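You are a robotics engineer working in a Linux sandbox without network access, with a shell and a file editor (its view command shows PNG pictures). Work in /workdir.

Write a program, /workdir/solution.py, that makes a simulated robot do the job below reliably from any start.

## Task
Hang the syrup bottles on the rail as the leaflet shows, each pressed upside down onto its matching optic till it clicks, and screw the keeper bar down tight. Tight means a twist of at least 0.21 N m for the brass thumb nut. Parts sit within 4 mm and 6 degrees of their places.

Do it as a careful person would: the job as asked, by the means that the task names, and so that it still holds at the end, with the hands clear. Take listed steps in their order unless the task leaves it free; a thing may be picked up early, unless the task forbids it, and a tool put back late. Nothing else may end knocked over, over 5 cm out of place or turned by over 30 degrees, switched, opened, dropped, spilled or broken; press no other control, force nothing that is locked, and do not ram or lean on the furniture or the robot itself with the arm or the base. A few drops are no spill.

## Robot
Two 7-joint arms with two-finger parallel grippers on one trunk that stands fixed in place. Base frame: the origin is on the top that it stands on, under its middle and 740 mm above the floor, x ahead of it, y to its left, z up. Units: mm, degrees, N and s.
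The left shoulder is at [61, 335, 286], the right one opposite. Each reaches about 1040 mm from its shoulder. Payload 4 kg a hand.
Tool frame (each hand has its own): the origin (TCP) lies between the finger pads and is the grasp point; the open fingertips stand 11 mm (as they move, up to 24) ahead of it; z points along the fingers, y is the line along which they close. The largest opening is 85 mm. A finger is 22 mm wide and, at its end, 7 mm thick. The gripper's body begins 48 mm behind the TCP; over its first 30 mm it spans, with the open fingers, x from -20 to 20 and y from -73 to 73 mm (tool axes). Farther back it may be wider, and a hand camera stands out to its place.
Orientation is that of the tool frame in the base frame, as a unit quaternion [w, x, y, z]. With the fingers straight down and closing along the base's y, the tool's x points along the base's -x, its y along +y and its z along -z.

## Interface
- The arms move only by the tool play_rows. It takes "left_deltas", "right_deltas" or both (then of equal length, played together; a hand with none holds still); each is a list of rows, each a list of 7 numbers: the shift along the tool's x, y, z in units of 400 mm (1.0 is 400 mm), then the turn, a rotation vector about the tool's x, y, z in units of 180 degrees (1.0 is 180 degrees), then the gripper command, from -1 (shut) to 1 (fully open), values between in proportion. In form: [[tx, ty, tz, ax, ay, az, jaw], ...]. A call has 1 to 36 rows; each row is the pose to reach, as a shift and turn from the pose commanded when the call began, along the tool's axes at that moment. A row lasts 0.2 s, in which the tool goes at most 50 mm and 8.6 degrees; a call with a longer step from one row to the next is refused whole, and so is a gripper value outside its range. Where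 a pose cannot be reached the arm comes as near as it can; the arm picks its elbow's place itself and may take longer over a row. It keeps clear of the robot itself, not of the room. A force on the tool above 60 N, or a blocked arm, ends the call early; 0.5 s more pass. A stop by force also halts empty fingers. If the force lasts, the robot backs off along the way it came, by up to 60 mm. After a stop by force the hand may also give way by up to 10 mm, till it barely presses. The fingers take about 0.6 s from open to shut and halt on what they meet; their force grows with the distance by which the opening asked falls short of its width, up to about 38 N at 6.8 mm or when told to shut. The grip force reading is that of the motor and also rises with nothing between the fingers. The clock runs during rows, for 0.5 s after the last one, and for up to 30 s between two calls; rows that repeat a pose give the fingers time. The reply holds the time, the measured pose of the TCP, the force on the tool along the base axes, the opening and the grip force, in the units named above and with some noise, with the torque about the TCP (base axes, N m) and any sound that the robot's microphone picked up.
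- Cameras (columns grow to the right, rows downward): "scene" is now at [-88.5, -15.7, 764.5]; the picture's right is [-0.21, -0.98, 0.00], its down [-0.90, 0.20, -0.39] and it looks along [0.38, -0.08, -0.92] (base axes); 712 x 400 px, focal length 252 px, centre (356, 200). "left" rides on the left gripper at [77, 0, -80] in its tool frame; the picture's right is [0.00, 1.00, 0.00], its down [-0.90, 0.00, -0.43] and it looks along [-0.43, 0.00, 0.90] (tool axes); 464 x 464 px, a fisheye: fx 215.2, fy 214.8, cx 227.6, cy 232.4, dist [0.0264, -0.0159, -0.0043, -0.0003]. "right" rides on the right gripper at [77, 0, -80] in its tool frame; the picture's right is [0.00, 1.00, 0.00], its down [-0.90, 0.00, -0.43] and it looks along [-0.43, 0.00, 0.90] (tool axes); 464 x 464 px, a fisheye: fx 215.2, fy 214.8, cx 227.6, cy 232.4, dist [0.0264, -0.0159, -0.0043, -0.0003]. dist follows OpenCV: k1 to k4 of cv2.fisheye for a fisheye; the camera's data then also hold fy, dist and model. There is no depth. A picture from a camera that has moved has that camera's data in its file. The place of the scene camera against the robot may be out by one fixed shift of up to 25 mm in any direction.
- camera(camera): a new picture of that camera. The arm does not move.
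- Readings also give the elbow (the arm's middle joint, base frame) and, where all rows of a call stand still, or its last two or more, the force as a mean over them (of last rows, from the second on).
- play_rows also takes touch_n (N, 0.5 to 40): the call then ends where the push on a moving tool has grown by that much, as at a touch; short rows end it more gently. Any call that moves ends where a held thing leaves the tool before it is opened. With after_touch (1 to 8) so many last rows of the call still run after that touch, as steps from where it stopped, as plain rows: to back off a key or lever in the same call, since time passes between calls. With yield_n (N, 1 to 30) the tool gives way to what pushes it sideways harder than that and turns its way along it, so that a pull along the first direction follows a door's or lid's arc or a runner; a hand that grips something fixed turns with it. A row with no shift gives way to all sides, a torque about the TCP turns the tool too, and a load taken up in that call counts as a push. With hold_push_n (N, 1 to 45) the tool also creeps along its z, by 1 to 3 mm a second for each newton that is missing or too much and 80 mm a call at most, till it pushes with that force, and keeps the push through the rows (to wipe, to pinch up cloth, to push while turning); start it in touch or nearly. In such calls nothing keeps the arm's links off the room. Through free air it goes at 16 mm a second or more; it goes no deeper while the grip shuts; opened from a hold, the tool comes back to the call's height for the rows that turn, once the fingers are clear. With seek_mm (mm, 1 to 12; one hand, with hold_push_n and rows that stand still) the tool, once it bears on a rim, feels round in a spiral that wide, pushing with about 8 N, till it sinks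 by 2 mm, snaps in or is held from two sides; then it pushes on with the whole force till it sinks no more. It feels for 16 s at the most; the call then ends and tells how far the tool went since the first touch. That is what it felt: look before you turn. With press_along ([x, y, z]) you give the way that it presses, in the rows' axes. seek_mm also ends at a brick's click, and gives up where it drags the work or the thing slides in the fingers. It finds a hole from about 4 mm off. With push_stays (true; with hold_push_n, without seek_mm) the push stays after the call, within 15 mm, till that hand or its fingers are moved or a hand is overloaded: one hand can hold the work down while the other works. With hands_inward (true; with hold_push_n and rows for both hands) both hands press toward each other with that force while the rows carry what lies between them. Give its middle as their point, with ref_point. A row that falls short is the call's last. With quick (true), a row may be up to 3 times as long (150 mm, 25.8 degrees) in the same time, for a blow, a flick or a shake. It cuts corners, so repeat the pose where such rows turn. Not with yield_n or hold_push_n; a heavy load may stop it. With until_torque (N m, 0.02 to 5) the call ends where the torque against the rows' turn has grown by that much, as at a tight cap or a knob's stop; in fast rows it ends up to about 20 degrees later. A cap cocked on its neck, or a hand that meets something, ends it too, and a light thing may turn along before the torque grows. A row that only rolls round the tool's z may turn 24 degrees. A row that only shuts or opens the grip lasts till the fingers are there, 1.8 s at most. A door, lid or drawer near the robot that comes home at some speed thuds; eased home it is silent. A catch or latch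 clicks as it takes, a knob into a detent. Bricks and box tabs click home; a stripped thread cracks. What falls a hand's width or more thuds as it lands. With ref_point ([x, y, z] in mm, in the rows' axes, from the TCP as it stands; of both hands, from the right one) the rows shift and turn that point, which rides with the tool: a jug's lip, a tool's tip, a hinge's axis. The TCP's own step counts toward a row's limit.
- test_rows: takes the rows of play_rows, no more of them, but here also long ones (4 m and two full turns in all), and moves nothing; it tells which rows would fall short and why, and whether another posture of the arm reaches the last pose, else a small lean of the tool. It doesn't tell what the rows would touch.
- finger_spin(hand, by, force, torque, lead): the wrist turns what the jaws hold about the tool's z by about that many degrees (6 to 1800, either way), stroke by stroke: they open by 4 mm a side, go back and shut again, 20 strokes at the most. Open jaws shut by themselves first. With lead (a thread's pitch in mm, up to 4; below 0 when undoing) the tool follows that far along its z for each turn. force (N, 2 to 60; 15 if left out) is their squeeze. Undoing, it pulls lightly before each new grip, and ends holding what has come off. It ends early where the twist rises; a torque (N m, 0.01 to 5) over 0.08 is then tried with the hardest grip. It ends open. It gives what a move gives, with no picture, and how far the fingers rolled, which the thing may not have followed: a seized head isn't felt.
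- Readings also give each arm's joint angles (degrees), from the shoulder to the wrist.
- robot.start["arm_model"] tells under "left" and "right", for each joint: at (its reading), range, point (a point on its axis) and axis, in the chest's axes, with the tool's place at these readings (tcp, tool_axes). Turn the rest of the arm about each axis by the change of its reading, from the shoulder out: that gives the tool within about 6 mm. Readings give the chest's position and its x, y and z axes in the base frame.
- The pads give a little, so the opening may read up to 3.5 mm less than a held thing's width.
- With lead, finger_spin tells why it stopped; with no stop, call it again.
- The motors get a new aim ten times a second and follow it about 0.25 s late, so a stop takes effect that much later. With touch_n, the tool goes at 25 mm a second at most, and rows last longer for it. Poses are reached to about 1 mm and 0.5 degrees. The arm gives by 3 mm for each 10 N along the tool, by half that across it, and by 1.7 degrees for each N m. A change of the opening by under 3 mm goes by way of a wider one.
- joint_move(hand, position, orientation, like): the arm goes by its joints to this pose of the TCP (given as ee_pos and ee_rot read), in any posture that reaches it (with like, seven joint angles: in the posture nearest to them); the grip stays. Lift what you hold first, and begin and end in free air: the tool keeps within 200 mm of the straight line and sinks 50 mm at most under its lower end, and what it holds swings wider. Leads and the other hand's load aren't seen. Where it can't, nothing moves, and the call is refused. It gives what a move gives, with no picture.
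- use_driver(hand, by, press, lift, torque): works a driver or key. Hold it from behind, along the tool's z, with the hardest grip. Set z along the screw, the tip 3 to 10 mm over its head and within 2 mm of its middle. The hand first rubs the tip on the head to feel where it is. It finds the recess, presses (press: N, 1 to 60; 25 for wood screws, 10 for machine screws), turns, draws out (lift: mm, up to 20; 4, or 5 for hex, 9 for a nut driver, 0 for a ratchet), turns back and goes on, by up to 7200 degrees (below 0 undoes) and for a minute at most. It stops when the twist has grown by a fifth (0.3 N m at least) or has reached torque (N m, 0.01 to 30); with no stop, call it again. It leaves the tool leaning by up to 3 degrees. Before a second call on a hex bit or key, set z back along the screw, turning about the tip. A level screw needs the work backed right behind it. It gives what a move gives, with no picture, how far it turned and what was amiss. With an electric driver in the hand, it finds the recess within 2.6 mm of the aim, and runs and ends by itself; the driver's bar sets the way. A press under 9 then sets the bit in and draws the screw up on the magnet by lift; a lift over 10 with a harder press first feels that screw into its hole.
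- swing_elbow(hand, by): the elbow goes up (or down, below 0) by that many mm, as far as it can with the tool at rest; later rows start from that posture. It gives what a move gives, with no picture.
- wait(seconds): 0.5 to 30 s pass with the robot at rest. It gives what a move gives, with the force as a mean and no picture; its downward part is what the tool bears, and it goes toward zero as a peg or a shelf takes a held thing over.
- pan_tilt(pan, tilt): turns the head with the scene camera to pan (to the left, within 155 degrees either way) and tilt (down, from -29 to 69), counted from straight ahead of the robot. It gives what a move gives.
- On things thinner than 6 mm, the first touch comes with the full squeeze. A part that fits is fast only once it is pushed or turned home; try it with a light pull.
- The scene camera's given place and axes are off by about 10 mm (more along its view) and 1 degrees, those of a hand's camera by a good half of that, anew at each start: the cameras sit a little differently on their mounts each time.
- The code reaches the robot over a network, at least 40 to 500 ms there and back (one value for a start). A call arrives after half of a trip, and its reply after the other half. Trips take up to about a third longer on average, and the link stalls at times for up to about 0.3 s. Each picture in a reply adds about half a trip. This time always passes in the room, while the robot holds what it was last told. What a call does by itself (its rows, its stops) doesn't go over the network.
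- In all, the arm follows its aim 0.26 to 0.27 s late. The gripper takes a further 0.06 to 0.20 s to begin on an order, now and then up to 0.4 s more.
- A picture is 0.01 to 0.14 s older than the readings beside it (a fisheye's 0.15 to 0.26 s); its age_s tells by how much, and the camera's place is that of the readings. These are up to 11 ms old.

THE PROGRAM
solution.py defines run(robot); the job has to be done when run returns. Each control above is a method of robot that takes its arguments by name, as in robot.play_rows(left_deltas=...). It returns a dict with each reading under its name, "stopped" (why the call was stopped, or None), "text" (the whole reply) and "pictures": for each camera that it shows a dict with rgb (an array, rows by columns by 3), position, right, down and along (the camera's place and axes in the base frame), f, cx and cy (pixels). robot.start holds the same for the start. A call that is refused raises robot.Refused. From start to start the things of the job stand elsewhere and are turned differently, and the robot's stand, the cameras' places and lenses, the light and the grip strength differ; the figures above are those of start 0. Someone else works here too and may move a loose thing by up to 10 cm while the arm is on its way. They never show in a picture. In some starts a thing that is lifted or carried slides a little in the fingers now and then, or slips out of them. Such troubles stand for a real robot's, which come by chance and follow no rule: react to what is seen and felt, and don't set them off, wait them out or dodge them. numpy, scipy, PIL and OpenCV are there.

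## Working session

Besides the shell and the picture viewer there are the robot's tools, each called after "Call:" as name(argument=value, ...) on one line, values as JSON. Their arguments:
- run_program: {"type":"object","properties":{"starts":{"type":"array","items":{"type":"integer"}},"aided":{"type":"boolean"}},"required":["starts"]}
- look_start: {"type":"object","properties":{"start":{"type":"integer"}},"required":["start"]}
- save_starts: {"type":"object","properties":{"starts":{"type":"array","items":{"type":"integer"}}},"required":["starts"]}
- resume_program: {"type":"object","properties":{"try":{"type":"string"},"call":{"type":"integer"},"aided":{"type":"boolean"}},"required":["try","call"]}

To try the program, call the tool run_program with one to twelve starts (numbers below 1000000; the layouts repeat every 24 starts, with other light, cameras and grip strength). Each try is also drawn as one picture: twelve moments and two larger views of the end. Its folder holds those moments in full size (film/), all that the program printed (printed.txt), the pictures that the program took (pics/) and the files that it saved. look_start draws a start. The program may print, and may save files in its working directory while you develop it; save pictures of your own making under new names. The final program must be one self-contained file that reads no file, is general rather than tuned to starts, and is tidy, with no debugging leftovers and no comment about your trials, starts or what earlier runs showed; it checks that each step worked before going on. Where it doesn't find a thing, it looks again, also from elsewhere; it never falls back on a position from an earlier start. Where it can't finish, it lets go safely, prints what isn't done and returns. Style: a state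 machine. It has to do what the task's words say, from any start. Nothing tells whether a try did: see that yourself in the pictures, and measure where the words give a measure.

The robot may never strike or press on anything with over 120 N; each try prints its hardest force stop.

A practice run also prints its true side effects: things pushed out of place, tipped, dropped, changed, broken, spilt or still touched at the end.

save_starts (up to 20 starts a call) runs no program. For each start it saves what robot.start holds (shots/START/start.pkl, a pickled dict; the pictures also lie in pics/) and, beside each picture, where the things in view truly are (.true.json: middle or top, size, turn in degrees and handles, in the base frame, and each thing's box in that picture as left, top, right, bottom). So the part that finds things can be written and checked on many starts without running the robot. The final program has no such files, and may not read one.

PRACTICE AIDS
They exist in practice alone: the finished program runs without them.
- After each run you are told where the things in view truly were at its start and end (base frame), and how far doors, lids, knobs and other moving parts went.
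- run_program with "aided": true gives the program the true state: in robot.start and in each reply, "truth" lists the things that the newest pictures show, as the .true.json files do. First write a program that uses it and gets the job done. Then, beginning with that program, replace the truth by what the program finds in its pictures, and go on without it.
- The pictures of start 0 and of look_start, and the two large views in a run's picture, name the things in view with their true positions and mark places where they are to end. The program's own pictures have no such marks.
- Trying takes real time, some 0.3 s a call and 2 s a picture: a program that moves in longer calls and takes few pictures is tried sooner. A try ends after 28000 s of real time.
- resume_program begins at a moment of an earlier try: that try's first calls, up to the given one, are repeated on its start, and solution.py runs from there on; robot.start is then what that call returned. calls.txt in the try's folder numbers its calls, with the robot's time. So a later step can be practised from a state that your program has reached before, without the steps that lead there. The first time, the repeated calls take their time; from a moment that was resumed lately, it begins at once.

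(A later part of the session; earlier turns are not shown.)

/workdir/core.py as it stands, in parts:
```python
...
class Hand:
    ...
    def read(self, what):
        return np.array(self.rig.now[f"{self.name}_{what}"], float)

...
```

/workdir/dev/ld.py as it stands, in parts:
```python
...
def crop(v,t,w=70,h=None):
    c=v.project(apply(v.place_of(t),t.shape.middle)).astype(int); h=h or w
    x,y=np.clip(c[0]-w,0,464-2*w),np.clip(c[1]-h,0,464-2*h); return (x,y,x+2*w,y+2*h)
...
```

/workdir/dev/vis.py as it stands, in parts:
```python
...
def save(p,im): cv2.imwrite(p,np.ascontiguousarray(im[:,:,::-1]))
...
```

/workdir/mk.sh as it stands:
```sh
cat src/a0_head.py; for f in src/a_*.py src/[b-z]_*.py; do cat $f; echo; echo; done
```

```bash
cd /workdir; diff -r src_034 src
```

```text
diff -r src_034/i_find.py src/i_find.py
196c196,197
<         best = max(best, lay(part, near, others, place, heights, 12), key=BY_MERIT)
---
>         reach = 30 if tone == "grey" and floor_at(place, others) else 12
>         best = max(best, lay(part, near, others, place, heights, reach), key=BY_MERIT)
353a355,359
> 
> 
> def is_end_on(part):
>     """Whether the hand's camera looks down the neck of a held bottle, which tells nothing of how it sits."""
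>     return part.kind == "bottle" and angle_between(MOUNT[:3, 3] - part.middle, part.at[:3, 2]) < 10
diff -r src_034/p_job.py src/p_job.py
107c107
<         sweep, aims = itertools.cycle(sweep), []
---
>         sweep, aims, hint = itertools.cycle(sweep), [], part
109c109,110
<             found, merit_found = find(part, self.views, scene.things, allowed, True, seats) if self.views else (None, 0)
---
>             found, merit_found = find(hint, self.views, scene.things, allowed, True, seats) if self.views else (None, 0)
>             hint = found if merit_found > PRESENT else part
249d249
<         found, merit_found = follow_held(part, view, others)
250a251,253
>         if sure and is_end_on(part):
>             return view
>         found, merit_found = follow_held(part, view, others)
325c328
<         return self.seated if self.clicked() else self.back_out
---
>         return self.seated if self.clicked() or self.slid_home() else self.back_out
329a333,343
> 
>     def slid_home(self):
>         """Whether a part that seems to stand proud is home after all, since it has slid down in the fingers."""
>         leg, hand, part = self.leg, self.hand, self.leg.part
>         if part.kind in ("bottle", "nut") or not hand.grips(leg.grasp.width) or not 0 < self.proud() < 10:
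>             return False
>         view, others = hand.picture(), without(self.scene.things, part)
>         lower = shifted(part.at, -self.proud() * leg.up @ hand.tool[:3, :3])
>         moves = lattice((1, 0.5), (0, 1), (1, 0.5))
>         as_thought, as_felt = (best_of(part, [view], others, [([at], moves)], IN_FINGERS)[1] for at in (part.at, lower))
>         return as_felt > max(as_thought - 0.01, PRESENT)
```

```bash
cd /workdir; grep -n "lean < -30" dev/final_034.py; sed -n 150,260p src/i_find.py
```

```text
1018:        Grasp(26.2, 22, [(grip((0, 0, 139), h, lean, 10), abs(lean) / 5 + 12 * (lean < -30))


def lay(part, views, others, place, heights, reach):
    """The best of all ways in which a part can lie near a place, with one of these heights of its axis over it."""
    place, trials = np.r_[place[:2], floor_at(place, others)], []
    for lie, height in itertools.product([np.eye(4), *LIES[part.kind]], heights):
        marked = shifted(lie, -apply(lie, height * EZ) * [1, 1, 0])
        seeds = [upright(*place, yaw) @ marked for yaw in range(0, 360, 15)]
        at, _ = search(part, views[:2], others, seeds, lattice((reach, 3), (reach, 3)), 2.0)
        trials.append((swung(part.moved(at), steps(8, 4)), lattice((3, 1.5), (3, 1.5))))
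    best = best_of(part, views, others, trials, FALLEN)
    leaning = best_of(part, views, others, [([best[0].at], STILL)], LEANING) if len(views) > 1 else best
    return plausible(leaning if leaning[1] > best[1] + 0.04 else best, others)


def which_way_up(bracket, views, others):
    """A bracket is nearly a cube: of its poses with the same outline, the one that best accounts for slot and seams."""
    def evidence(guess):
        seams = Thing("seams", SHAPES["seams"], guess.at)
        return explained(guess, views, others) + 1.5 * explained(seams, views, others, stretch(guess.at[:3, 2], 2, 0.4))

    floor = upright(*bracket.middle[:2], bracket.shape.lowest(bracket.at))
    seeds = [floor @ bracket.shape.resting(r) for r in bracket.at[:3, :3] @ Rotation.create_group("O").as_matrix()]
    return max((best_of(bracket, views, others, [([seed], lattice((2, 1), (2, 1)))], FALLEN)[0] for seed in seeds),
               key=evidence)


def either_way_up(nut, views, others, margin=0.0):
    """A nut as it is, or turned over if its collar then accounts for more of the pictures by this margin."""
    moves, freedom = ((lattice((3, 1), (0, 1), (3, 1)), IN_FINGERS) if nut.hand
                      else (lattice((6, 1.5), (6, 1.5)), ON_TABLE))
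    over, _ = best_of(nut, views, others, [([nut.at @ pose(NUT_HEIGHT * EZ, OVERTURNED)], moves)], freedom)
    return over if explained(over, views, others) > explained(nut, views, others) + margin else nut


def find_fallen(part, views, others, allowed):
    """A part that lies anyhow on the table or on the stand's plate: where it was last, or where its tone shows."""
    tone, z, radius, heights = FALLEN_SIGNS[part.kind]
    charts = [chart(views, part.tone(tone), z, others, 0 if tone == "grey" else PLATE_TOP + 0.9)]
    if tone == "grey":
        charts.append(chart(views, "busy", z, others, PLATE_TOP + 0.9) * (floor_at(GROUND, others) > 0))
    if part.at is not None and part.shape.lowest(part.at) < 30:
        charts.insert(0, np.float32(norm((GROUND - part.middle)[..., :2]) < CELL))
    best = (None, 0.0)
    for place in np.vstack([sightings(image * allowed, radius, z, others, 3) for image in charts]):
        near = nearest_views(place + z * EZ, views, others, 3)
        reach = 30 if tone == "grey" and floor_at(place, others) else 12
        best = max(best, lay(part, near, others, place, heights, reach), key=BY_MERIT)
        if best[1] > SURE:
            break
    return best


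def swung(part, yaws):
    """A part's poses when it is turned about the upright through its middle."""
    return [part.pivot @ upright(0, 0, 0, yaw) @ inverse(part.pivot) @ part.at for yaw in yaws]


def find_on_seat(part, views, others, seat_pose):
    """A part that has dropped onto its seat, or part of the way."""
    near = nearest_views(apply(seat_pose, part.shape.middle), views, others, 3)
    half = OVERLAP[part.kind] / 2
    return best_of(part, near, others, [([shifted(seat_pose, half * EZ)], stretch(EZ, half, half / 12))], IN_PLACE)


def find_on_rail(part, views, others, seat_pose):
    """A part that has been pushed along the rail."""
    near = nearest_views(apply(seat_pose, part.shape.middle), views, others, 3)
    rail = upright(*seat_pose[:2, 3], RAIL_TOP, yaw_of(seat_pose))
    moves = lattice((0, 1), (50, 2), (5, 2.5)) @ rail[:3, :3].T
    trials = [([rail @ pose(5 * EZ, turn(EX, tilt)) @ inverse(rail) @ seat_pose], moves) for tilt in steps(16, 8)]
    return best_of(part, near, others, trials, ALONG_RAIL)


# How the hues of a bottle's glass differ from those of its label.
TINTS = {"green": (-0.23, -0.25), "yellow": (0.14, -0.55), "red": (0.42, -0.03)}


def turn_to_label(bottle, views, others):
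    """The bottle's pose, turned about its axis so that its label lies as seen, and how clearly that shows."""
    angles, heights, tint = np.arange(0, 360, 2), np.arange(30, 73, 6), np.array(TINTS[bottle.colour])
    normals = turn(EZ, angles) @ EX
    points = apply(bottle.at, (24.4 * normals[:, None] + heights[:, None] * EZ).reshape(-1, 3))
    outward = np.repeat(normals @ bottle.at[:3, :3].T, len(heights), 0)
    evidence = np.zeros(len(angles))
    for view in views:
        toward = unit(view.eye[:3, 3] - points)
        facing = np.sum(toward * outward, 1)
        weight = ramp(facing / norm(np.cross(toward, bottle.at[:3, 2])), 0.3, 0.7) * facing * view.scale(points) ** 2
        weight *= view.in_sight(points, view.blockers(bottle, others))
        paper = view.camera.table_hue * np.array([-0.45, 0.5]) - [0.02, 0]
        depth = (sample(np.dstack(view.hues), view.project(points)) - paper) @ tint / (tint @ tint)
        evidence += (weight * np.clip(1 - 2.2 * depth, -1, 1)).reshape(len(angles), -1).mean(1)
    fits = (np.abs(wrap(angles[:, None] - angles)) <= LABEL_ARC) @ evidence
    best = angles[fits.argmax()]
    return bottle.at @ upright(0, 0, 0, best), fits.max() - fits[np.abs(wrap(angles - best)) >= 10].max()


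def lettering(bottle, view, others):
    """The print on a bottle's label as a picture shows it, unrolled, with a column for each degree."""
    normals, heights, at = turn(EZ, steps(76, 1)) @ EX, np.arange(32, 70, 0.5), view.place_of(bottle)
    points = apply(at, (24.4 * normals + heights[:, None, None] * EZ).reshape(-1, 3))
    facing = np.sum(unit(view.eye[:3, 3] - points).reshape(len(heights), -1, 3) * (normals @ at[:3, :3].T), -1)
    seen = view.in_sight(points, view.blockers(bottle, others)).reshape(facing.shape) * ramp(facing, 0.15, 0.4)
    grey = np.log(sample(np.float32(view.rgb).mean(2), view.project(points)) + 8).reshape(facing.shape)
    return seen * (cv2.blur(grey, (3, 5)) - cv2.blur(grey, (21, 5)))


def label_turn(before, after):
    """By how many degrees a bottle has turned about its axis between two letterings, if that shows clearly."""
    turns = steps(20, 1)
```

```bash
cd /workdir; export OMP_NUM_THREADS=1 OPENBLAS_NUM_THREADS=1; sh mk.sh > core.py; python -c "open('solution.py','w').write(open('core.py').read().rstrip()+'\n')"; python -c "import solution"; python dev/lint.py core.py; cp solution.py dev/final_035.py; cp -r src src_035; diff dev/final_034.py solution.py | wc -l; wc solution.py; pgrep -af python | head
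```

```text
undefined set()
unused []
long lines 0 max 120
42
  2728  17159 137340 solution.py
```

Call:
run_program(starts=[109,110,111,112,113,114,129,148])

```text
start 109: the program ran to its end; ended at 1892 s after 721 calls; force stops 0; side effects: none; picture: runs/035_start109/film.png
truly, at the start (base frame, mm): rail bracket middle [210.0, -506.0, 21.0], turned 75.0 degrees; red optic middle [183.0, -736.0, 52.0], turned -151.0 degrees; rail bracket middle [291.0, -53.0, 21.0], turned -29.0 degrees; yellow optic middle [308.0, -487.0, 52.0], turned 13.0 degrees; rail bracket middle [303.0, -277.0, 21.0], turned -38.0 degrees; green optic middle [390.0, -563.0, 52.0], turned -133.0 degrees; spacer sleeve middle [279.0, -122.0, 23.0], turned 169.0 degrees; spacer sleeve middle [450.0, -187.0, 23.0], turned 33.0 degrees; keeper bar middle [400.0, -240.0, 16.0], turned 90.0 degrees; red syrup bottle middle [306.0, 131.0, 75.0], turned -115.0 degrees; yellow syrup bottle middle [279.0, 19.0, 75.0], turned -82.0 degrees; green syrup bottle middle [179.0, 29.0, 75.0], turned -94.0 degrees; brass thumb nut middle [348.0, 14.0, 9.0], turned 72.0 degrees; brass thumb nut middle [76.0, -126.0, 9.0], turned 12.0 degrees
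truly, at the end (base frame, mm): rail bracket middle [157.0, -152.0, 67.0], turned 90.0 degrees; red optic middle [193.0, -328.0, 72.0], turned 90.0 degrees; rail bracket middle [157.0, -328.0, 67.0], turned 90.0 degrees; yellow optic middle [193.0, -241.0, 72.0], turned 90.0 degrees; rail bracket middle [157.0, -241.0, 67.0], turned 90.0 degrees; green optic middle [193.0, -152.0, 72.0], turned 90.0 degrees; spacer sleeve middle [200.0, -84.0, 231.0], turned 169.0 degrees; spacer sleeve middle [200.0, -395.0, 231.0], turned 15.0 degrees; keeper bar middle [200.0, -241.0, 258.0], turned 90.0 degrees; red syrup bottle middle [207.0, -327.0, 175.0], turned 90.0 degrees; yellow syrup bottle middle [207.0, -241.0, 175.0], turned 91.0 degrees; green syrup bottle middle [207.0, -152.0, 175.0], turned 91.0 degrees; brass thumb nut middle [200.0, -85.0, 271.0], turned 28.0 degrees; brass thumb nut middle [200.0, -395.0, 271.0], turned -73.0 degrees; leaflet middle [-43.0, -624.0, 133.0], turned 85.0 degrees
Trouble: the bracket has slid in the fingers.
Trouble: the bracket did not go home.
Done: the bottles hang, and both nuts are tight.

start 110: the program ran to its end; ended at 2104 s after 804 calls; force stops 0; side effects: none; picture: runs/035_start110/film.png
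truly, at the start (base frame, mm): rail bracket middle [222.0, -664.0, 21.0], turned -103.0 degrees; red optic middle [332.0, -636.0, 52.0], turned 129.0 degrees; rail bracket middle [382.0, -533.0, 21.0], turned 139.0 degrees; yellow optic middle [249.0, -509.0, 52.0], turned 173.0 degrees; rail bracket middle [295.0, -159.0, 21.0], turned -167.0 degrees; green optic middle [309.0, -414.0, 52.0], turned -93.0 degrees; spacer sleeve middle [225.0, -39.0, 23.0], turned -66.0 degrees; spacer sleeve middle [168.0, -36.0, 23.0], turned 148.0 degrees; keeper bar middle [426.0, -210.0, 16.0], turned 86.0 degrees; red syrup bottle middle [187.0, 189.0, 75.0], turned -58.0 degrees; yellow syrup bottle middle [344.0, 53.0, 75.0], turned -85.0 degrees; green syrup bottle middle [205.0, 33.0, 75.0], turned -93.0 degrees; brass thumb nut middle [87.0, 56.0, 9.0], turned 25.0 degrees; brass thumb nut middle [430.0, 47.0, 9.0], turned -37.0 degrees
truly, at the end (base frame, mm): rail bracket middle [157.0, -152.0, 67.0], turned 90.0 degrees; red optic middle [193.0, -329.0, 72.0], turned 90.0 degrees; rail bracket middle [157.0, -329.0, 67.0], turned 90.0 degrees; yellow optic middle [193.0, -241.0, 72.0], turned 90.0 degrees; rail bracket middle [157.0, -241.0, 67.0], turned 90.0 degrees; green optic middle [193.0, -152.0, 72.0], turned 90.0 degrees; spacer sleeve middle [200.0, -84.0, 231.0], turned -65.0 degrees; spacer sleeve middle [200.0, -395.0, 231.0], turned 58.0 degrees; keeper bar middle [200.0, -241.0, 258.0], turned 90.0 degrees; red syrup bottle middle [207.0, -328.0, 175.0], turned 92.0 degrees; yellow syrup bottle middle [207.0, -240.0, 175.0], turned 92.0 degrees; green syrup bottle middle [207.0, -151.0, 175.0], turned 90.0 degrees; brass thumb nut middle [200.0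, -395.0, 271.0], turned -72.0 degrees; brass thumb nut middle [200.0, -85.0, 271.0], turned -161.0 degrees; leaflet middle [-34.0, -623.0, 133.0], turned 78.0 degrees
Trouble: the green optic did not go home.
Trouble: the red bottle has slid in the fingers.
Trouble: the right hand's load has shifted.
The nut has left the fingers.
Done: the bottles hang, and both nuts are tight.

start 111: the program ran to its end; ended at 1829 s after 693 calls; force stops 0; side effects: none; picture: runs/035_start111/film.png
truly, at the start (base frame, mm): rail bracket middle [238.0, -604.0, 21.0], turned -165.0 degrees; red optic middle [384.0, -658.0, 52.0], turned -103.0 degrees; rail bracket middle [321.0, -237.0, 21.0], turned 79.0 degrees; yellow optic middle [248.0, -521.0, 52.0], turned -34.0 degrees; rail bracket middle [53.0, -449.0, 21.0], turned -17.0 degrees; green optic middle [333.0, -370.0, 52.0], turned 41.0 degrees; spacer sleeve middle [209.0, 133.0, 23.0], turned -33.0 degrees; spacer sleeve middle [273.0, 162.0, 23.0], turned 160.0 degrees; keeper bar middle [417.0, -245.0, 16.0], turned 90.0 degrees; red syrup bottle middle [289.0, 27.0, 75.0], turned -78.0 degrees; yellow syrup bottle middle [328.0, -53.0, 75.0], turned -113.0 degrees; green syrup bottle middle [104.0, 54.0, 75.0], turned -59.0 degrees; brass thumb nut middle [62.0, -110.0, 9.0], turned -157.0 degrees; brass thumb nut middle [310.0, -146.0, 9.0], turned 80.0 degrees
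truly, at the end (base frame, mm): rail bracket middle [157.0, -153.0, 67.0], turned 90.0 degrees; red optic middle [193.0, -329.0, 72.0], turned 90.0 degrees; rail bracket middle [157.0, -328.0, 67.0], turned 90.0 degrees; yellow optic middle [193.0, -241.0, 72.0], turned 90.0 degrees; rail bracket middle [157.0, -241.0, 67.0], turned 90.0 degrees; green optic middle [193.0, -153.0, 72.0], turned 90.0 degrees; spacer sleeve middle [201.0, -395.0, 231.0], turned -125.0 degrees; spacer sleeve middle [200.0, -85.0, 231.0], turned 160.0 degrees; keeper bar middle [201.0, -241.0, 258.0], turned 90.0 degrees; red syrup bottle middle [207.0, -328.0, 175.0], turned 90.0 degrees; yellow syrup bottle middle [207.0, -240.0, 175.0], turned 90.0 degrees; green syrup bottle middle [207.0, -153.0, 175.0], turned 90.0 degrees; brass thumb nut middle [200.0, -395.0, 271.0], turned 179.0 degrees; brass thumb nut middle [200.0, -85.0, 271.0], turned 43.0 degrees; leaflet middle [-100.0, -629.0, 133.0], turned 93.0 degrees
Trouble: the right arm was stopped: stopped (right hand): the held thing left the tool; the commanded pose is now the measured one.
The bracket has left the fingers.
Done: the bottles hang, and both nuts are tight.

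start 112: the program ran to its end; ended at 2148 s after 970 calls; force stops 0; side effects: none; picture: runs/035_start112/film.png
truly, at the start (base frame, mm): rail bracket middle [245.0, -696.0, 21.0], turned 99.0 degrees; red optic middle [399.0, -633.0, 52.0], turned -146.0 degrees; rail bracket middle [268.0, -499.0, 21.0], turned 42.0 degrees; yellow optic middle [182.0, -544.0, 52.0], turned 18.0 degrees; rail bracket middle [347.0, -337.0, 21.0], turned -80.0 degrees; green optic middle [340.0, -530.0, 52.0], turned -178.0 degrees; spacer sleeve middle [361.0, -244.0, 23.0], turned 95.0 degrees; spacer sleeve middle [290.0, -254.0, 23.0], turned -39.0 degrees; keeper bar middle [420.0, -271.0, 16.0], turned 86.0 degrees; red syrup bottle middle [316.0, 96.0, 75.0], turned -106.0 degrees; yellow syrup bottle middle [359.0, -13.0, 75.0], turned -94.0 degrees; green syrup bottle middle [144.0, 54.0, 75.0], turned -90.0 degrees; brass thumb nut middle [249.0, -6.0, 9.0], turned -47.0 degrees; brass thumb nut middle [306.0, -103.0, 9.0], turned 63.0 degrees
truly, at the end (base frame, mm): rail bracket middle [157.0, -329.0, 67.0], turned 90.0 degrees; red optic middle [193.0, -329.0, 72.0], turned 90.0 degrees; rail bracket middle [157.0, -153.0, 67.0], turned 90.0 degrees; yellow optic middle [193.0, -241.0, 72.0], turned 90.0 degrees; rail bracket middle [157.0, -241.0, 67.0], turned 90.0 degrees; green optic middle [193.0, -153.0, 72.0], turned 90.0 degrees; spacer sleeve middle [201.0, -395.0, 231.0], turned 5.0 degrees; spacer sleeve middle [200.0, -85.0, 231.0], turned -39.0 degrees; keeper bar middle [201.0, -240.0, 258.0], turned 90.0 degrees; red syrup bottle middle [207.0, -329.0, 175.0], turned 91.0 degrees; yellow syrup bottle middle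 [207.0, -240.0, 175.0], turned 91.0 degrees; green syrup bottle middle [207.0, -152.0, 175.0], turned 89.0 degrees; brass thumb nut middle [200.0, -395.0, 271.0], turned -153.0 degrees; brass thumb nut middle [200.0, -85.0, 271.0], turned 4.0 degrees; leaflet middle [-37.0, -621.0, 133.0], turned 88.0 degrees
Trouble: the bracket has slid in the fingers.
Trouble: the yellow optic did not go home.
Trouble: the red bottle has slid in the fingers.
Trouble: the red bottle has slid in the fingers.
Trouble: the left hand has no room for the red bottle.
Trouble: the left hand has no room for the red bottle.
Trouble: the left hand's load has shifted.
The yellow bottle has left the fingers.
Done: the bottles hang, and both nuts are tight.

start 113: the program ran to its end; ended at 1731 s after 733 calls; force stops 0; side effects: none; picture: runs/035_start113/film.png
truly, at the start (base frame, mm): rail bracket middle [271.0, -464.0, 21.0], turned -146.0 degrees; red optic middle [390.0, -643.0, 52.0], turned 176.0 degrees; rail bracket middle [326.0, -193.0, 21.0], turned 139.0 degrees; yellow optic middle [109.0, -666.0, 52.0], turned 49.0 degrees; rail bracket middle [261.0, -208.0, 21.0], turned 24.0 degrees; green optic middle [233.0, -541.0, 52.0], turned 7.0 degrees; spacer sleeve middle [429.0, 15.0, 23.0], turned 20.0 degrees; spacer sleeve middle [234.0, -10.0, 23.0], turned 164.0 degrees; keeper bar middle [415.0, -271.0, 16.0], turned 95.0 degrees; red syrup bottle middle [286.0, 59.0, 75.0], turned -94.0 degrees; yellow syrup bottle middle [358.0, 0.0, 75.0], turned -85.0 degrees; green syrup bottle middle [143.0, 63.0, 75.0], turned -109.0 degrees; brass thumb nut middle [332.0, -329.0, 9.0], turned -59.0 degrees; brass thumb nut middle [81.0, -50.0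, 9.0], turned -173.0 degrees
truly, at the end (base frame, mm): rail bracket middle [157.0, -153.0, 67.0], turned 90.0 degrees; red optic middle [193.0, -328.0, 72.0], turned 90.0 degrees; rail bracket middle [157.0, -240.0, 67.0], turned 90.0 degrees; yellow optic middle [193.0, -240.0, 72.0], turned 90.0 degrees; rail bracket middle [157.0, -328.0, 67.0], turned 90.0 degrees; green optic middle [193.0, -153.0, 72.0], turned 90.0 degrees; spacer sleeve middle [201.0, -85.0, 231.0], turned -10.0 degrees; spacer sleeve middle [200.0, -395.0, 231.0], turned 73.0 degrees; keeper bar middle [201.0, -239.0, 258.0], turned 90.0 degrees; red syrup bottle middle [207.0, -328.0, 175.0], turned 90.0 degrees; yellow syrup bottle middle [207.0, -240.0, 175.0], turned 90.0 degrees; green syrup bottle middle [207.0, -153.0, 175.0], turned 90.0 degrees; brass thumb nut middle [200.0, -85.0, 271.0], turned 113.0 degrees; brass thumb nut middle [200.0, -395.0, 271.0], turned 79.0 degrees; leaflet middle [-61.0, -648.0, 133.0], turned 92.0 degrees
The bracket is not where it was.
Trouble: the right hand's load has shifted.
Trouble: the yellow optic has slid in the fingers.
Done: the bottles hang, and both nuts are tight.

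start 114: the program ran to its end; ended at 1722 s after 735 calls; force stops 0; side effects: none; picture: runs/035_start114/film.png
truly, at the start (base frame, mm): rail bracket middle [196.0, -620.0, 21.0], turned -133.0 degrees; red optic middle [349.0, -638.0, 52.0], turned 57.0 degrees; rail bracket middle [396.0, -543.0, 21.0], turned 101.0 degrees; yellow optic middle [329.0, -338.0, 52.0], turned -8.0 degrees; rail bracket middle [274.0, -103.0, 21.0], turned 135.0 degrees; green optic middle [326.0, -434.0, 52.0], turned 28.0 degrees; spacer sleeve middle [251.0, -321.0, 23.0], turned 154.0 degrees; spacer sleeve middle [269.0, -252.0, 23.0], turned -84.0 degrees; keeper bar middle [403.0, -241.0, 16.0], turned 94.0 degrees; red syrup bottle middle [293.0, 128.0, 75.0], turned -104.0 degrees; yellow syrup bottle middle [319.0, -31.0, 75.0], turned -72.0 degrees; green syrup bottle middle [137.0, 66.0, 75.0], turned -113.0 degrees; brass thumb nut middle [410.0, 96.0, 9.0], turned -143.0 degrees; brass thumb nut middle [333.0, -202.0, 9.0], turned -67.0 degrees
truly, at the end (base frame, mm): rail bracket middle [157.0, -241.0, 67.0], turned 90.0 degrees; red optic middle [193.0, -329.0, 72.0], turned 90.0 degrees; rail bracket middle [157.0, -328.0, 67.0], turned 90.0 degrees; yellow optic middle [193.0, -241.0, 72.0], turned 90.0 degrees; rail bracket middle [157.0, -152.0, 67.0], turned 90.0 degrees; green optic middle [193.0, -152.0, 72.0], turned 90.0 degrees; spacer sleeve middle [201.0, -85.0, 231.0], turned 64.0 degrees; spacer sleeve middle [201.0, -395.0, 231.0], turned -83.0 degrees; keeper bar middle [200.0, -239.0, 258.0], turned 90.0 degrees; red syrup bottle middle [207.0, -329.0, 175.0], turned 91.0 degrees; yellow syrup bottle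 middle [207.0, -241.0, 175.0], turned 90.0 degrees; green syrup bottle middle [207.0, -152.0, 175.0], turned 89.0 degrees; brass thumb nut middle [200.0, -85.0, 271.0], turned 151.0 degrees; brass thumb nut middle [200.0, -395.0, 271.0], turned -164.0 degrees; leaflet middle [-46.0, -619.0, 133.0], turned 75.0 degrees
Trouble: the right arm was stopped: stopped (right hand): the held thing left the tool; the commanded pose is now the measured one.
The bracket has left the fingers.
Trouble: the right hand's load has shifted.
Trouble: the red optic has slid in the fingers.
Trouble: the left arm was stopped: stopped (left hand): the held thing left the tool; the commanded pose is now the measured one.
The yellow bottle has left the fingers.
Done: the bottles hang, and both nuts are tight.

start 129: the program ran to its end; ended at 1649 s after 685 calls; force stops 0; side effects: none; picture: runs/035_start129/film.png
truly, at the start (base frame, mm): rail bracket middle [220.0, -499.0, 21.0], turned 19.0 degrees; red optic middle [357.0, -569.0, 52.0], turned -170.0 degrees; rail bracket middle [435.0, -508.0, 21.0], turned 137.0 degrees; yellow optic middle [221.0, -587.0, 52.0], turned -178.0 degrees; rail bracket middle [306.0, -183.0, 21.0], turned 43.0 degrees; green optic middle [403.0, -690.0, 52.0], turned 50.0 degrees; spacer sleeve middle [96.0, -49.0, 23.0], turned -178.0 degrees; spacer sleeve middle [266.0, 104.0, 23.0], turned -59.0 degrees; keeper bar middle [364.0, -338.0, 12.0], turned 87.0 degrees; red syrup bottle middle [374.0, 139.0, 75.0], turned -117.0 degrees; yellow syrup bottle middle [372.0, 0.0, 75.0], turned -56.0 degrees; green syrup bottle middle [311.0, -91.0, 75.0], turned -61.0 degrees; brass thumb nut middle [276.0, -324.0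, 9.0], turned 165.0 degrees; brass thumb nut middle [273.0, 24.0, 9.0], turned 113.0 degrees
truly, at the end (base frame, mm): rail bracket middle [157.0, -152.0, 67.0], turned 90.0 degrees; red optic middle [193.0, -328.0, 72.0], turned 90.0 degrees; rail bracket middle [157.0, -240.0, 67.0], turned 90.0 degrees; yellow optic middle [193.0, -240.0, 72.0], turned 90.0 degrees; rail bracket middle [157.0, -328.0, 67.0], turned 90.0 degrees; green optic middle [193.0, -152.0, 72.0], turned 90.0 degrees; spacer sleeve middle [200.0, -86.0, 231.0], turned 122.0 degrees; spacer sleeve middle [201.0, -395.0, 231.0], turned -148.0 degrees; keeper bar middle [201.0, -239.0, 258.0], turned 90.0 degrees; red syrup bottle middle [207.0, -328.0, 175.0], turned 90.0 degrees; yellow syrup bottle middle [207.0, -240.0, 175.0], turned 91.0 degrees; green syrup bottle middle [207.0, -152.0, 175.0], turned 89.0 degrees; brass thumb nut middle [200.0, -395.0, 271.0], turned 109.0 degrees; brass thumb nut middle [200.0, -85.0, 271.0], turned 94.0 degrees; leaflet middle [19.0, -638.0, 133.0], turned 109.0 degrees
Trouble: the fingers did not close on the nut.
Done: the bottles hang, and both nuts are tight.

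start 148: the program ran to its end; ended at 2569 s after 1019 calls; force stops 0; side effects: none; picture: runs/035_start148/film.png
truly, at the start (base frame, mm): rail bracket middle [348.0, -428.0, 21.0], turned -131.0 degrees; red optic middle [278.0, -355.0, 52.0], turned 9.0 degrees; rail bracket middle [367.0, -353.0, 21.0], turned -109.0 degrees; yellow optic middle [151.0, -597.0, 52.0], turned -100.0 degrees; rail bracket middle [240.0, -28.0, 21.0], turned -130.0 degrees; green optic middle [167.0, -370.0, 52.0], turned 72.0 degrees; spacer sleeve middle [266.0, 57.0, 23.0], turned -52.0 degrees; spacer sleeve middle [46.0, 233.0, 23.0], turned 46.0 degrees; keeper bar middle [390.0, -85.0, 11.0], turned 90.0 degrees; red syrup bottle middle [279.0, 297.0, 75.0], turned -112.0 degrees; yellow syrup bottle middle [334.0, 190.0, 75.0], turned -78.0 degrees; green syrup bottle middle [25.0, 157.0, 75.0], turned -111.0 degrees; brass thumb nut middle [294.0, -120.0, 9.0], turned 21.0 degrees; brass thumb nut middle [260.0, 207.0, 9.0], turned -100.0 degrees
truly, at the end (base frame, mm): rail bracket middle [107.0, -179.0, 67.0], turned 90.0 degrees; red optic middle [143.0, -179.0, 72.0], turned 90.0 degrees; rail bracket middle [107.0, -91.0, 67.0], turned 90.0 degrees; yellow optic middle [143.0, -90.0, 72.0], turned 90.0 degrees; rail bracket middle [107.0, -3.0, 67.0], turned 90.0 degrees; green optic middle [143.0, -3.0, 72.0], turned 90.0 degrees; spacer sleeve middle [150.0, 64.0, 231.0], turned 130.0 degrees; spacer sleeve middle [150.0, -245.0, 231.0], turned 108.0 degrees; keeper bar middle [151.0, -89.0, 258.0], turned 90.0 degrees; red syrup bottle middle [157.0, -179.0, 175.0], turned 90.0 degrees; yellow syrup bottle middle [157.0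, -90.0, 175.0], turned 90.0 degrees; green syrup bottle middle [157.0, -3.0, 175.0], turned 90.0 degrees; brass thumb nut middle [150.0, -245.0, 271.0], turned 13.0 degrees; brass thumb nut middle [150.0, 65.0, 271.0], turned -119.0 degrees; leaflet middle [-98.0, -405.0, 133.0], turned 90.0 degrees
Trouble: the right arm was stopped: stopped (right hand): the held thing left the tool; the commanded pose is now the measured one.
The yellow optic has left the fingers.
Trouble: the left arm was stopped: stopped (left hand): the held thing left the tool; the commanded pose is now the measured one.
The red bottle has left the fingers.
The red bottle is not where it was.
Trouble: the left hand's load has shifted.
The sleeve has left the fingers.
Trouble: the fingers met something on their way to the sleeve.
Trouble: no hand can bring the sleeve to its place.
Trouble: the sleeve has slid in the fingers.
Done: the bottles hang, and both nuts are tight.
```

```bash
cd /workdir; ls runs/035_start148 runs/035_start148/film; for s in 109 110 111 112 113 114 129 148; do echo == $s; grep -ci "click" runs/035_start$s/calls.txt; grep -i "thud\|crack\|leant\|lean" runs/035_start$s/calls.txt | cut -c1-220 | head; done; tail -5 runs/035_start109/calls.txt | cut -c1-300
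```

```text
runs/035_start148:
calls.txt
film
film.png
pics
printed.txt
solution.py

runs/035_start148/film:
00_0s.png
01_47s.png
02_119s.png
03_241s.png
04_374s.png
05_576s.png
06_793s.png
07_982s.png
08_1221s.png
09_1683s.png
10_2074s.png
11_2569s.png
== 109
0
== 110
0
== 111
0
== 112
0
== 113
0
== 114
0
== 129
0
== 148
0
717 1882.1 s camera
718 1884.9 s joint_move
719 1887.3 s joint_move
720 1889.8 s joint_move
721 1892.3 s joint_move
```

View /workdir/runs/035_start148/film.png

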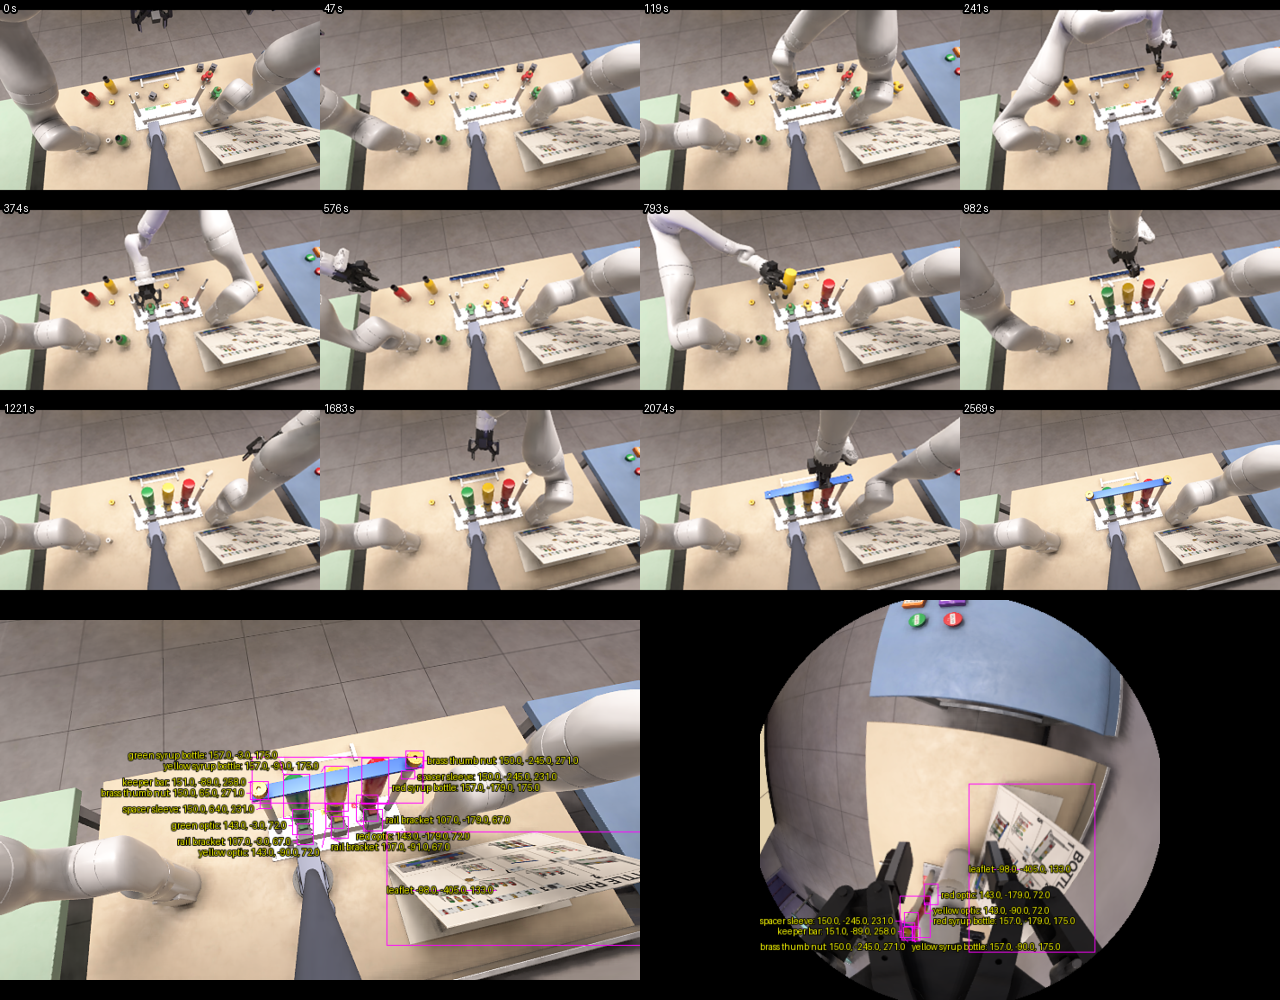

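```bash
cd /workdir; python -c "
from PIL import Image
ss=[109,110,111,112,113,114,129]
M=Image.new('RGB',(640*3,360*3))
for i,s in enumerate(ss):
    im=Image.open(f'runs/035_start{s}/film.png').crop((0,620,640,980))
    M.paste(im,(640*(i%3),360*(i//3)))
M.save('v/ends035.png')
"; cat runs/035_start112/printed.txt; grep -n "def tighten" -A48 solution.py | head -90
```

```text
Trouble: the bracket has slid in the fingers.
Trouble: the yellow optic did not go home.
Trouble: the red bottle has slid in the fingers.
Trouble: the red bottle has slid in the fingers.
Trouble: the left hand has no room for the red bottle.
Trouble: the left hand has no room for the red bottle.
Trouble: the left hand's load has shifted.
The yellow bottle has left the fingers.
Done: the bottles hang, and both nuts are tight.
```

View /workdir/v/ends035.png

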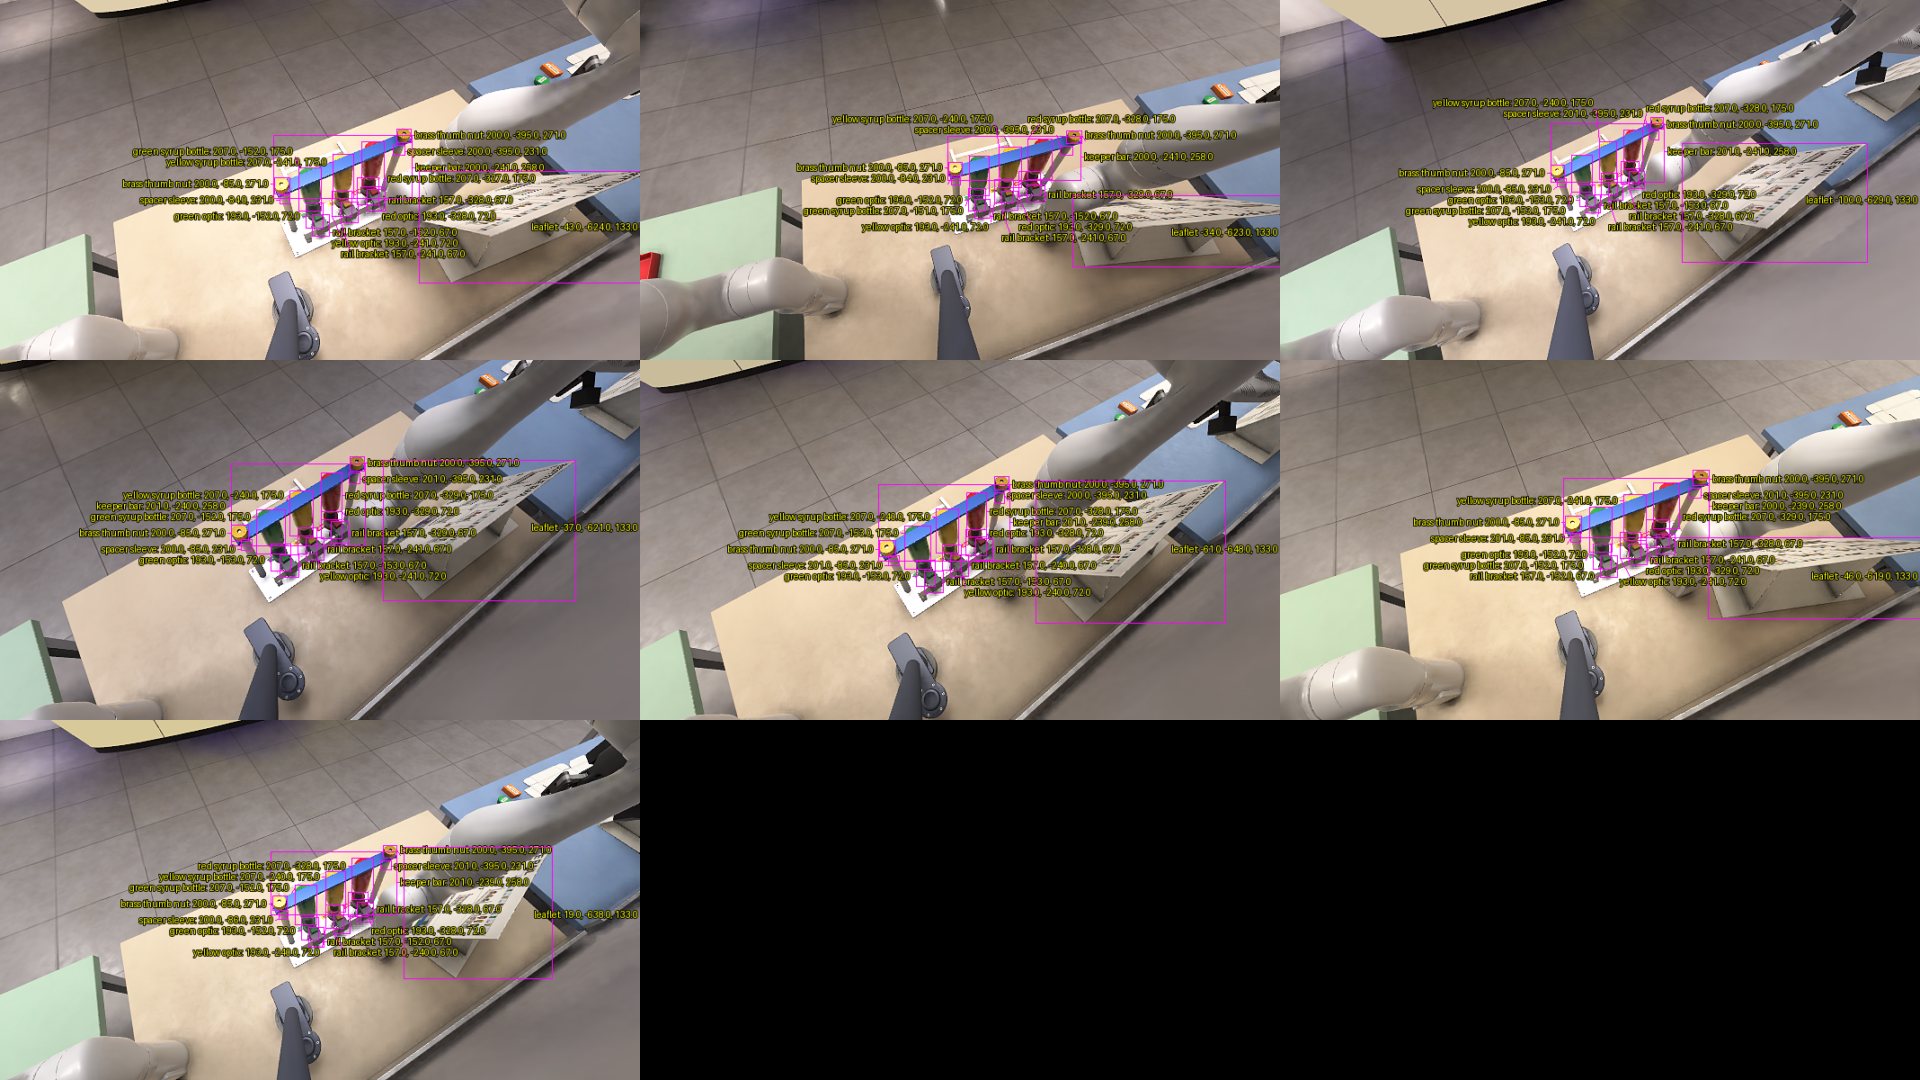

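```bash
cd /workdir; grep -n "finger_spin" -B12 -A22 solution.py | head -120; grep -n "TIGHT" solution.py; cmp solution.py dev/final_035.py && echo same
```

```text
2076-
2077-    def press(self, force, down, path=AT_REST, **options):
2078-        """Push along down with this force, while the tool goes through the shifts of path (base axes)."""
2079-        axes = self.tool[:3, :3]
2080-        return self.play(np.hstack([path @ axes, 0 * path]), hold_push_n=force,
2081-                         press_along=(down @ axes).tolist(), **options)
2082-
2083-    def spin(self, way, torque, most):
2084-        """Turn a nut on (way 1) or off (-1), by most mm of its thread. Returns how far it went, and why it stopped."""
2085-        gone, stopped = 0.0, None
2086-        while not stopped and gone < most:
2087-            by = float(np.clip(360 * (most - gone) / THREAD_PITCH, 90, 1800))
2088:            reply = self.rig.call("finger_spin", hand=self.name, by=way * by, lead=way * THREAD_PITCH, torque=torque)
2089-            gone, stopped = gone + max(abs(reply.get("fingers rolled", 0)), 30) / 360 * THREAD_PITCH, reply["stopped"]
2090-        self.opening = 0 if self.read("finger_force") > 5 else self.width
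2091-        return gone, stopped or ""
2092-
2093-    def swing(self, goal):
2094-        """Go straight through joint space, in stretches short enough to leave the arm no choice."""
2095-        start, width = self.joints, self.width
2096-        count = int((np.abs(goal - start) / [45, 35, 45, 45, 60, 45, 100]).max()) + 1
2097-        for posture in np.linspace(start, goal, count + 1)[1:]:
2098-            stopped = self.stride(posture)
2099-            if stopped:
2100-                raise Setback(f"the {self.name} arm was stopped: {stopped}")
2101-            if self.opening == 0 and not self.grips(width):
2102-                raise Setback(f"the {self.name} hand's load has shifted")
2103-
2104-    def stride(self, posture, halvings=2):
2105-        """Go to a posture nearby: by halves if that is refused, and the last bit by rows. Returns why it stopped."""
2106-        tool = self.arm.forward(posture)[0][0]
2107-        quaternion = np.roll(Rotation.from_matrix(tool[:3, :3]).as_quat(), 1)
2108-        try:
2109-            return self.rig.call("joint_move", hand=self.name, position=tool[:3, 3].tolist(),
2110-                                 orientation=quaternion.tolist(), like=posture.tolist())["stopped"]
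2282:TOO_DEEP, TIGHT = 9.0, 0.3
2622:        gone, stopped = hand.spin(1, TIGHT, 2 * THREAD_LENGTH)
2625:        hand.spin(-1, 2 * TIGHT, min(gone + THREAD_LENGTH - way, THREAD_LENGTH) + THREAD_PITCH)
same
```

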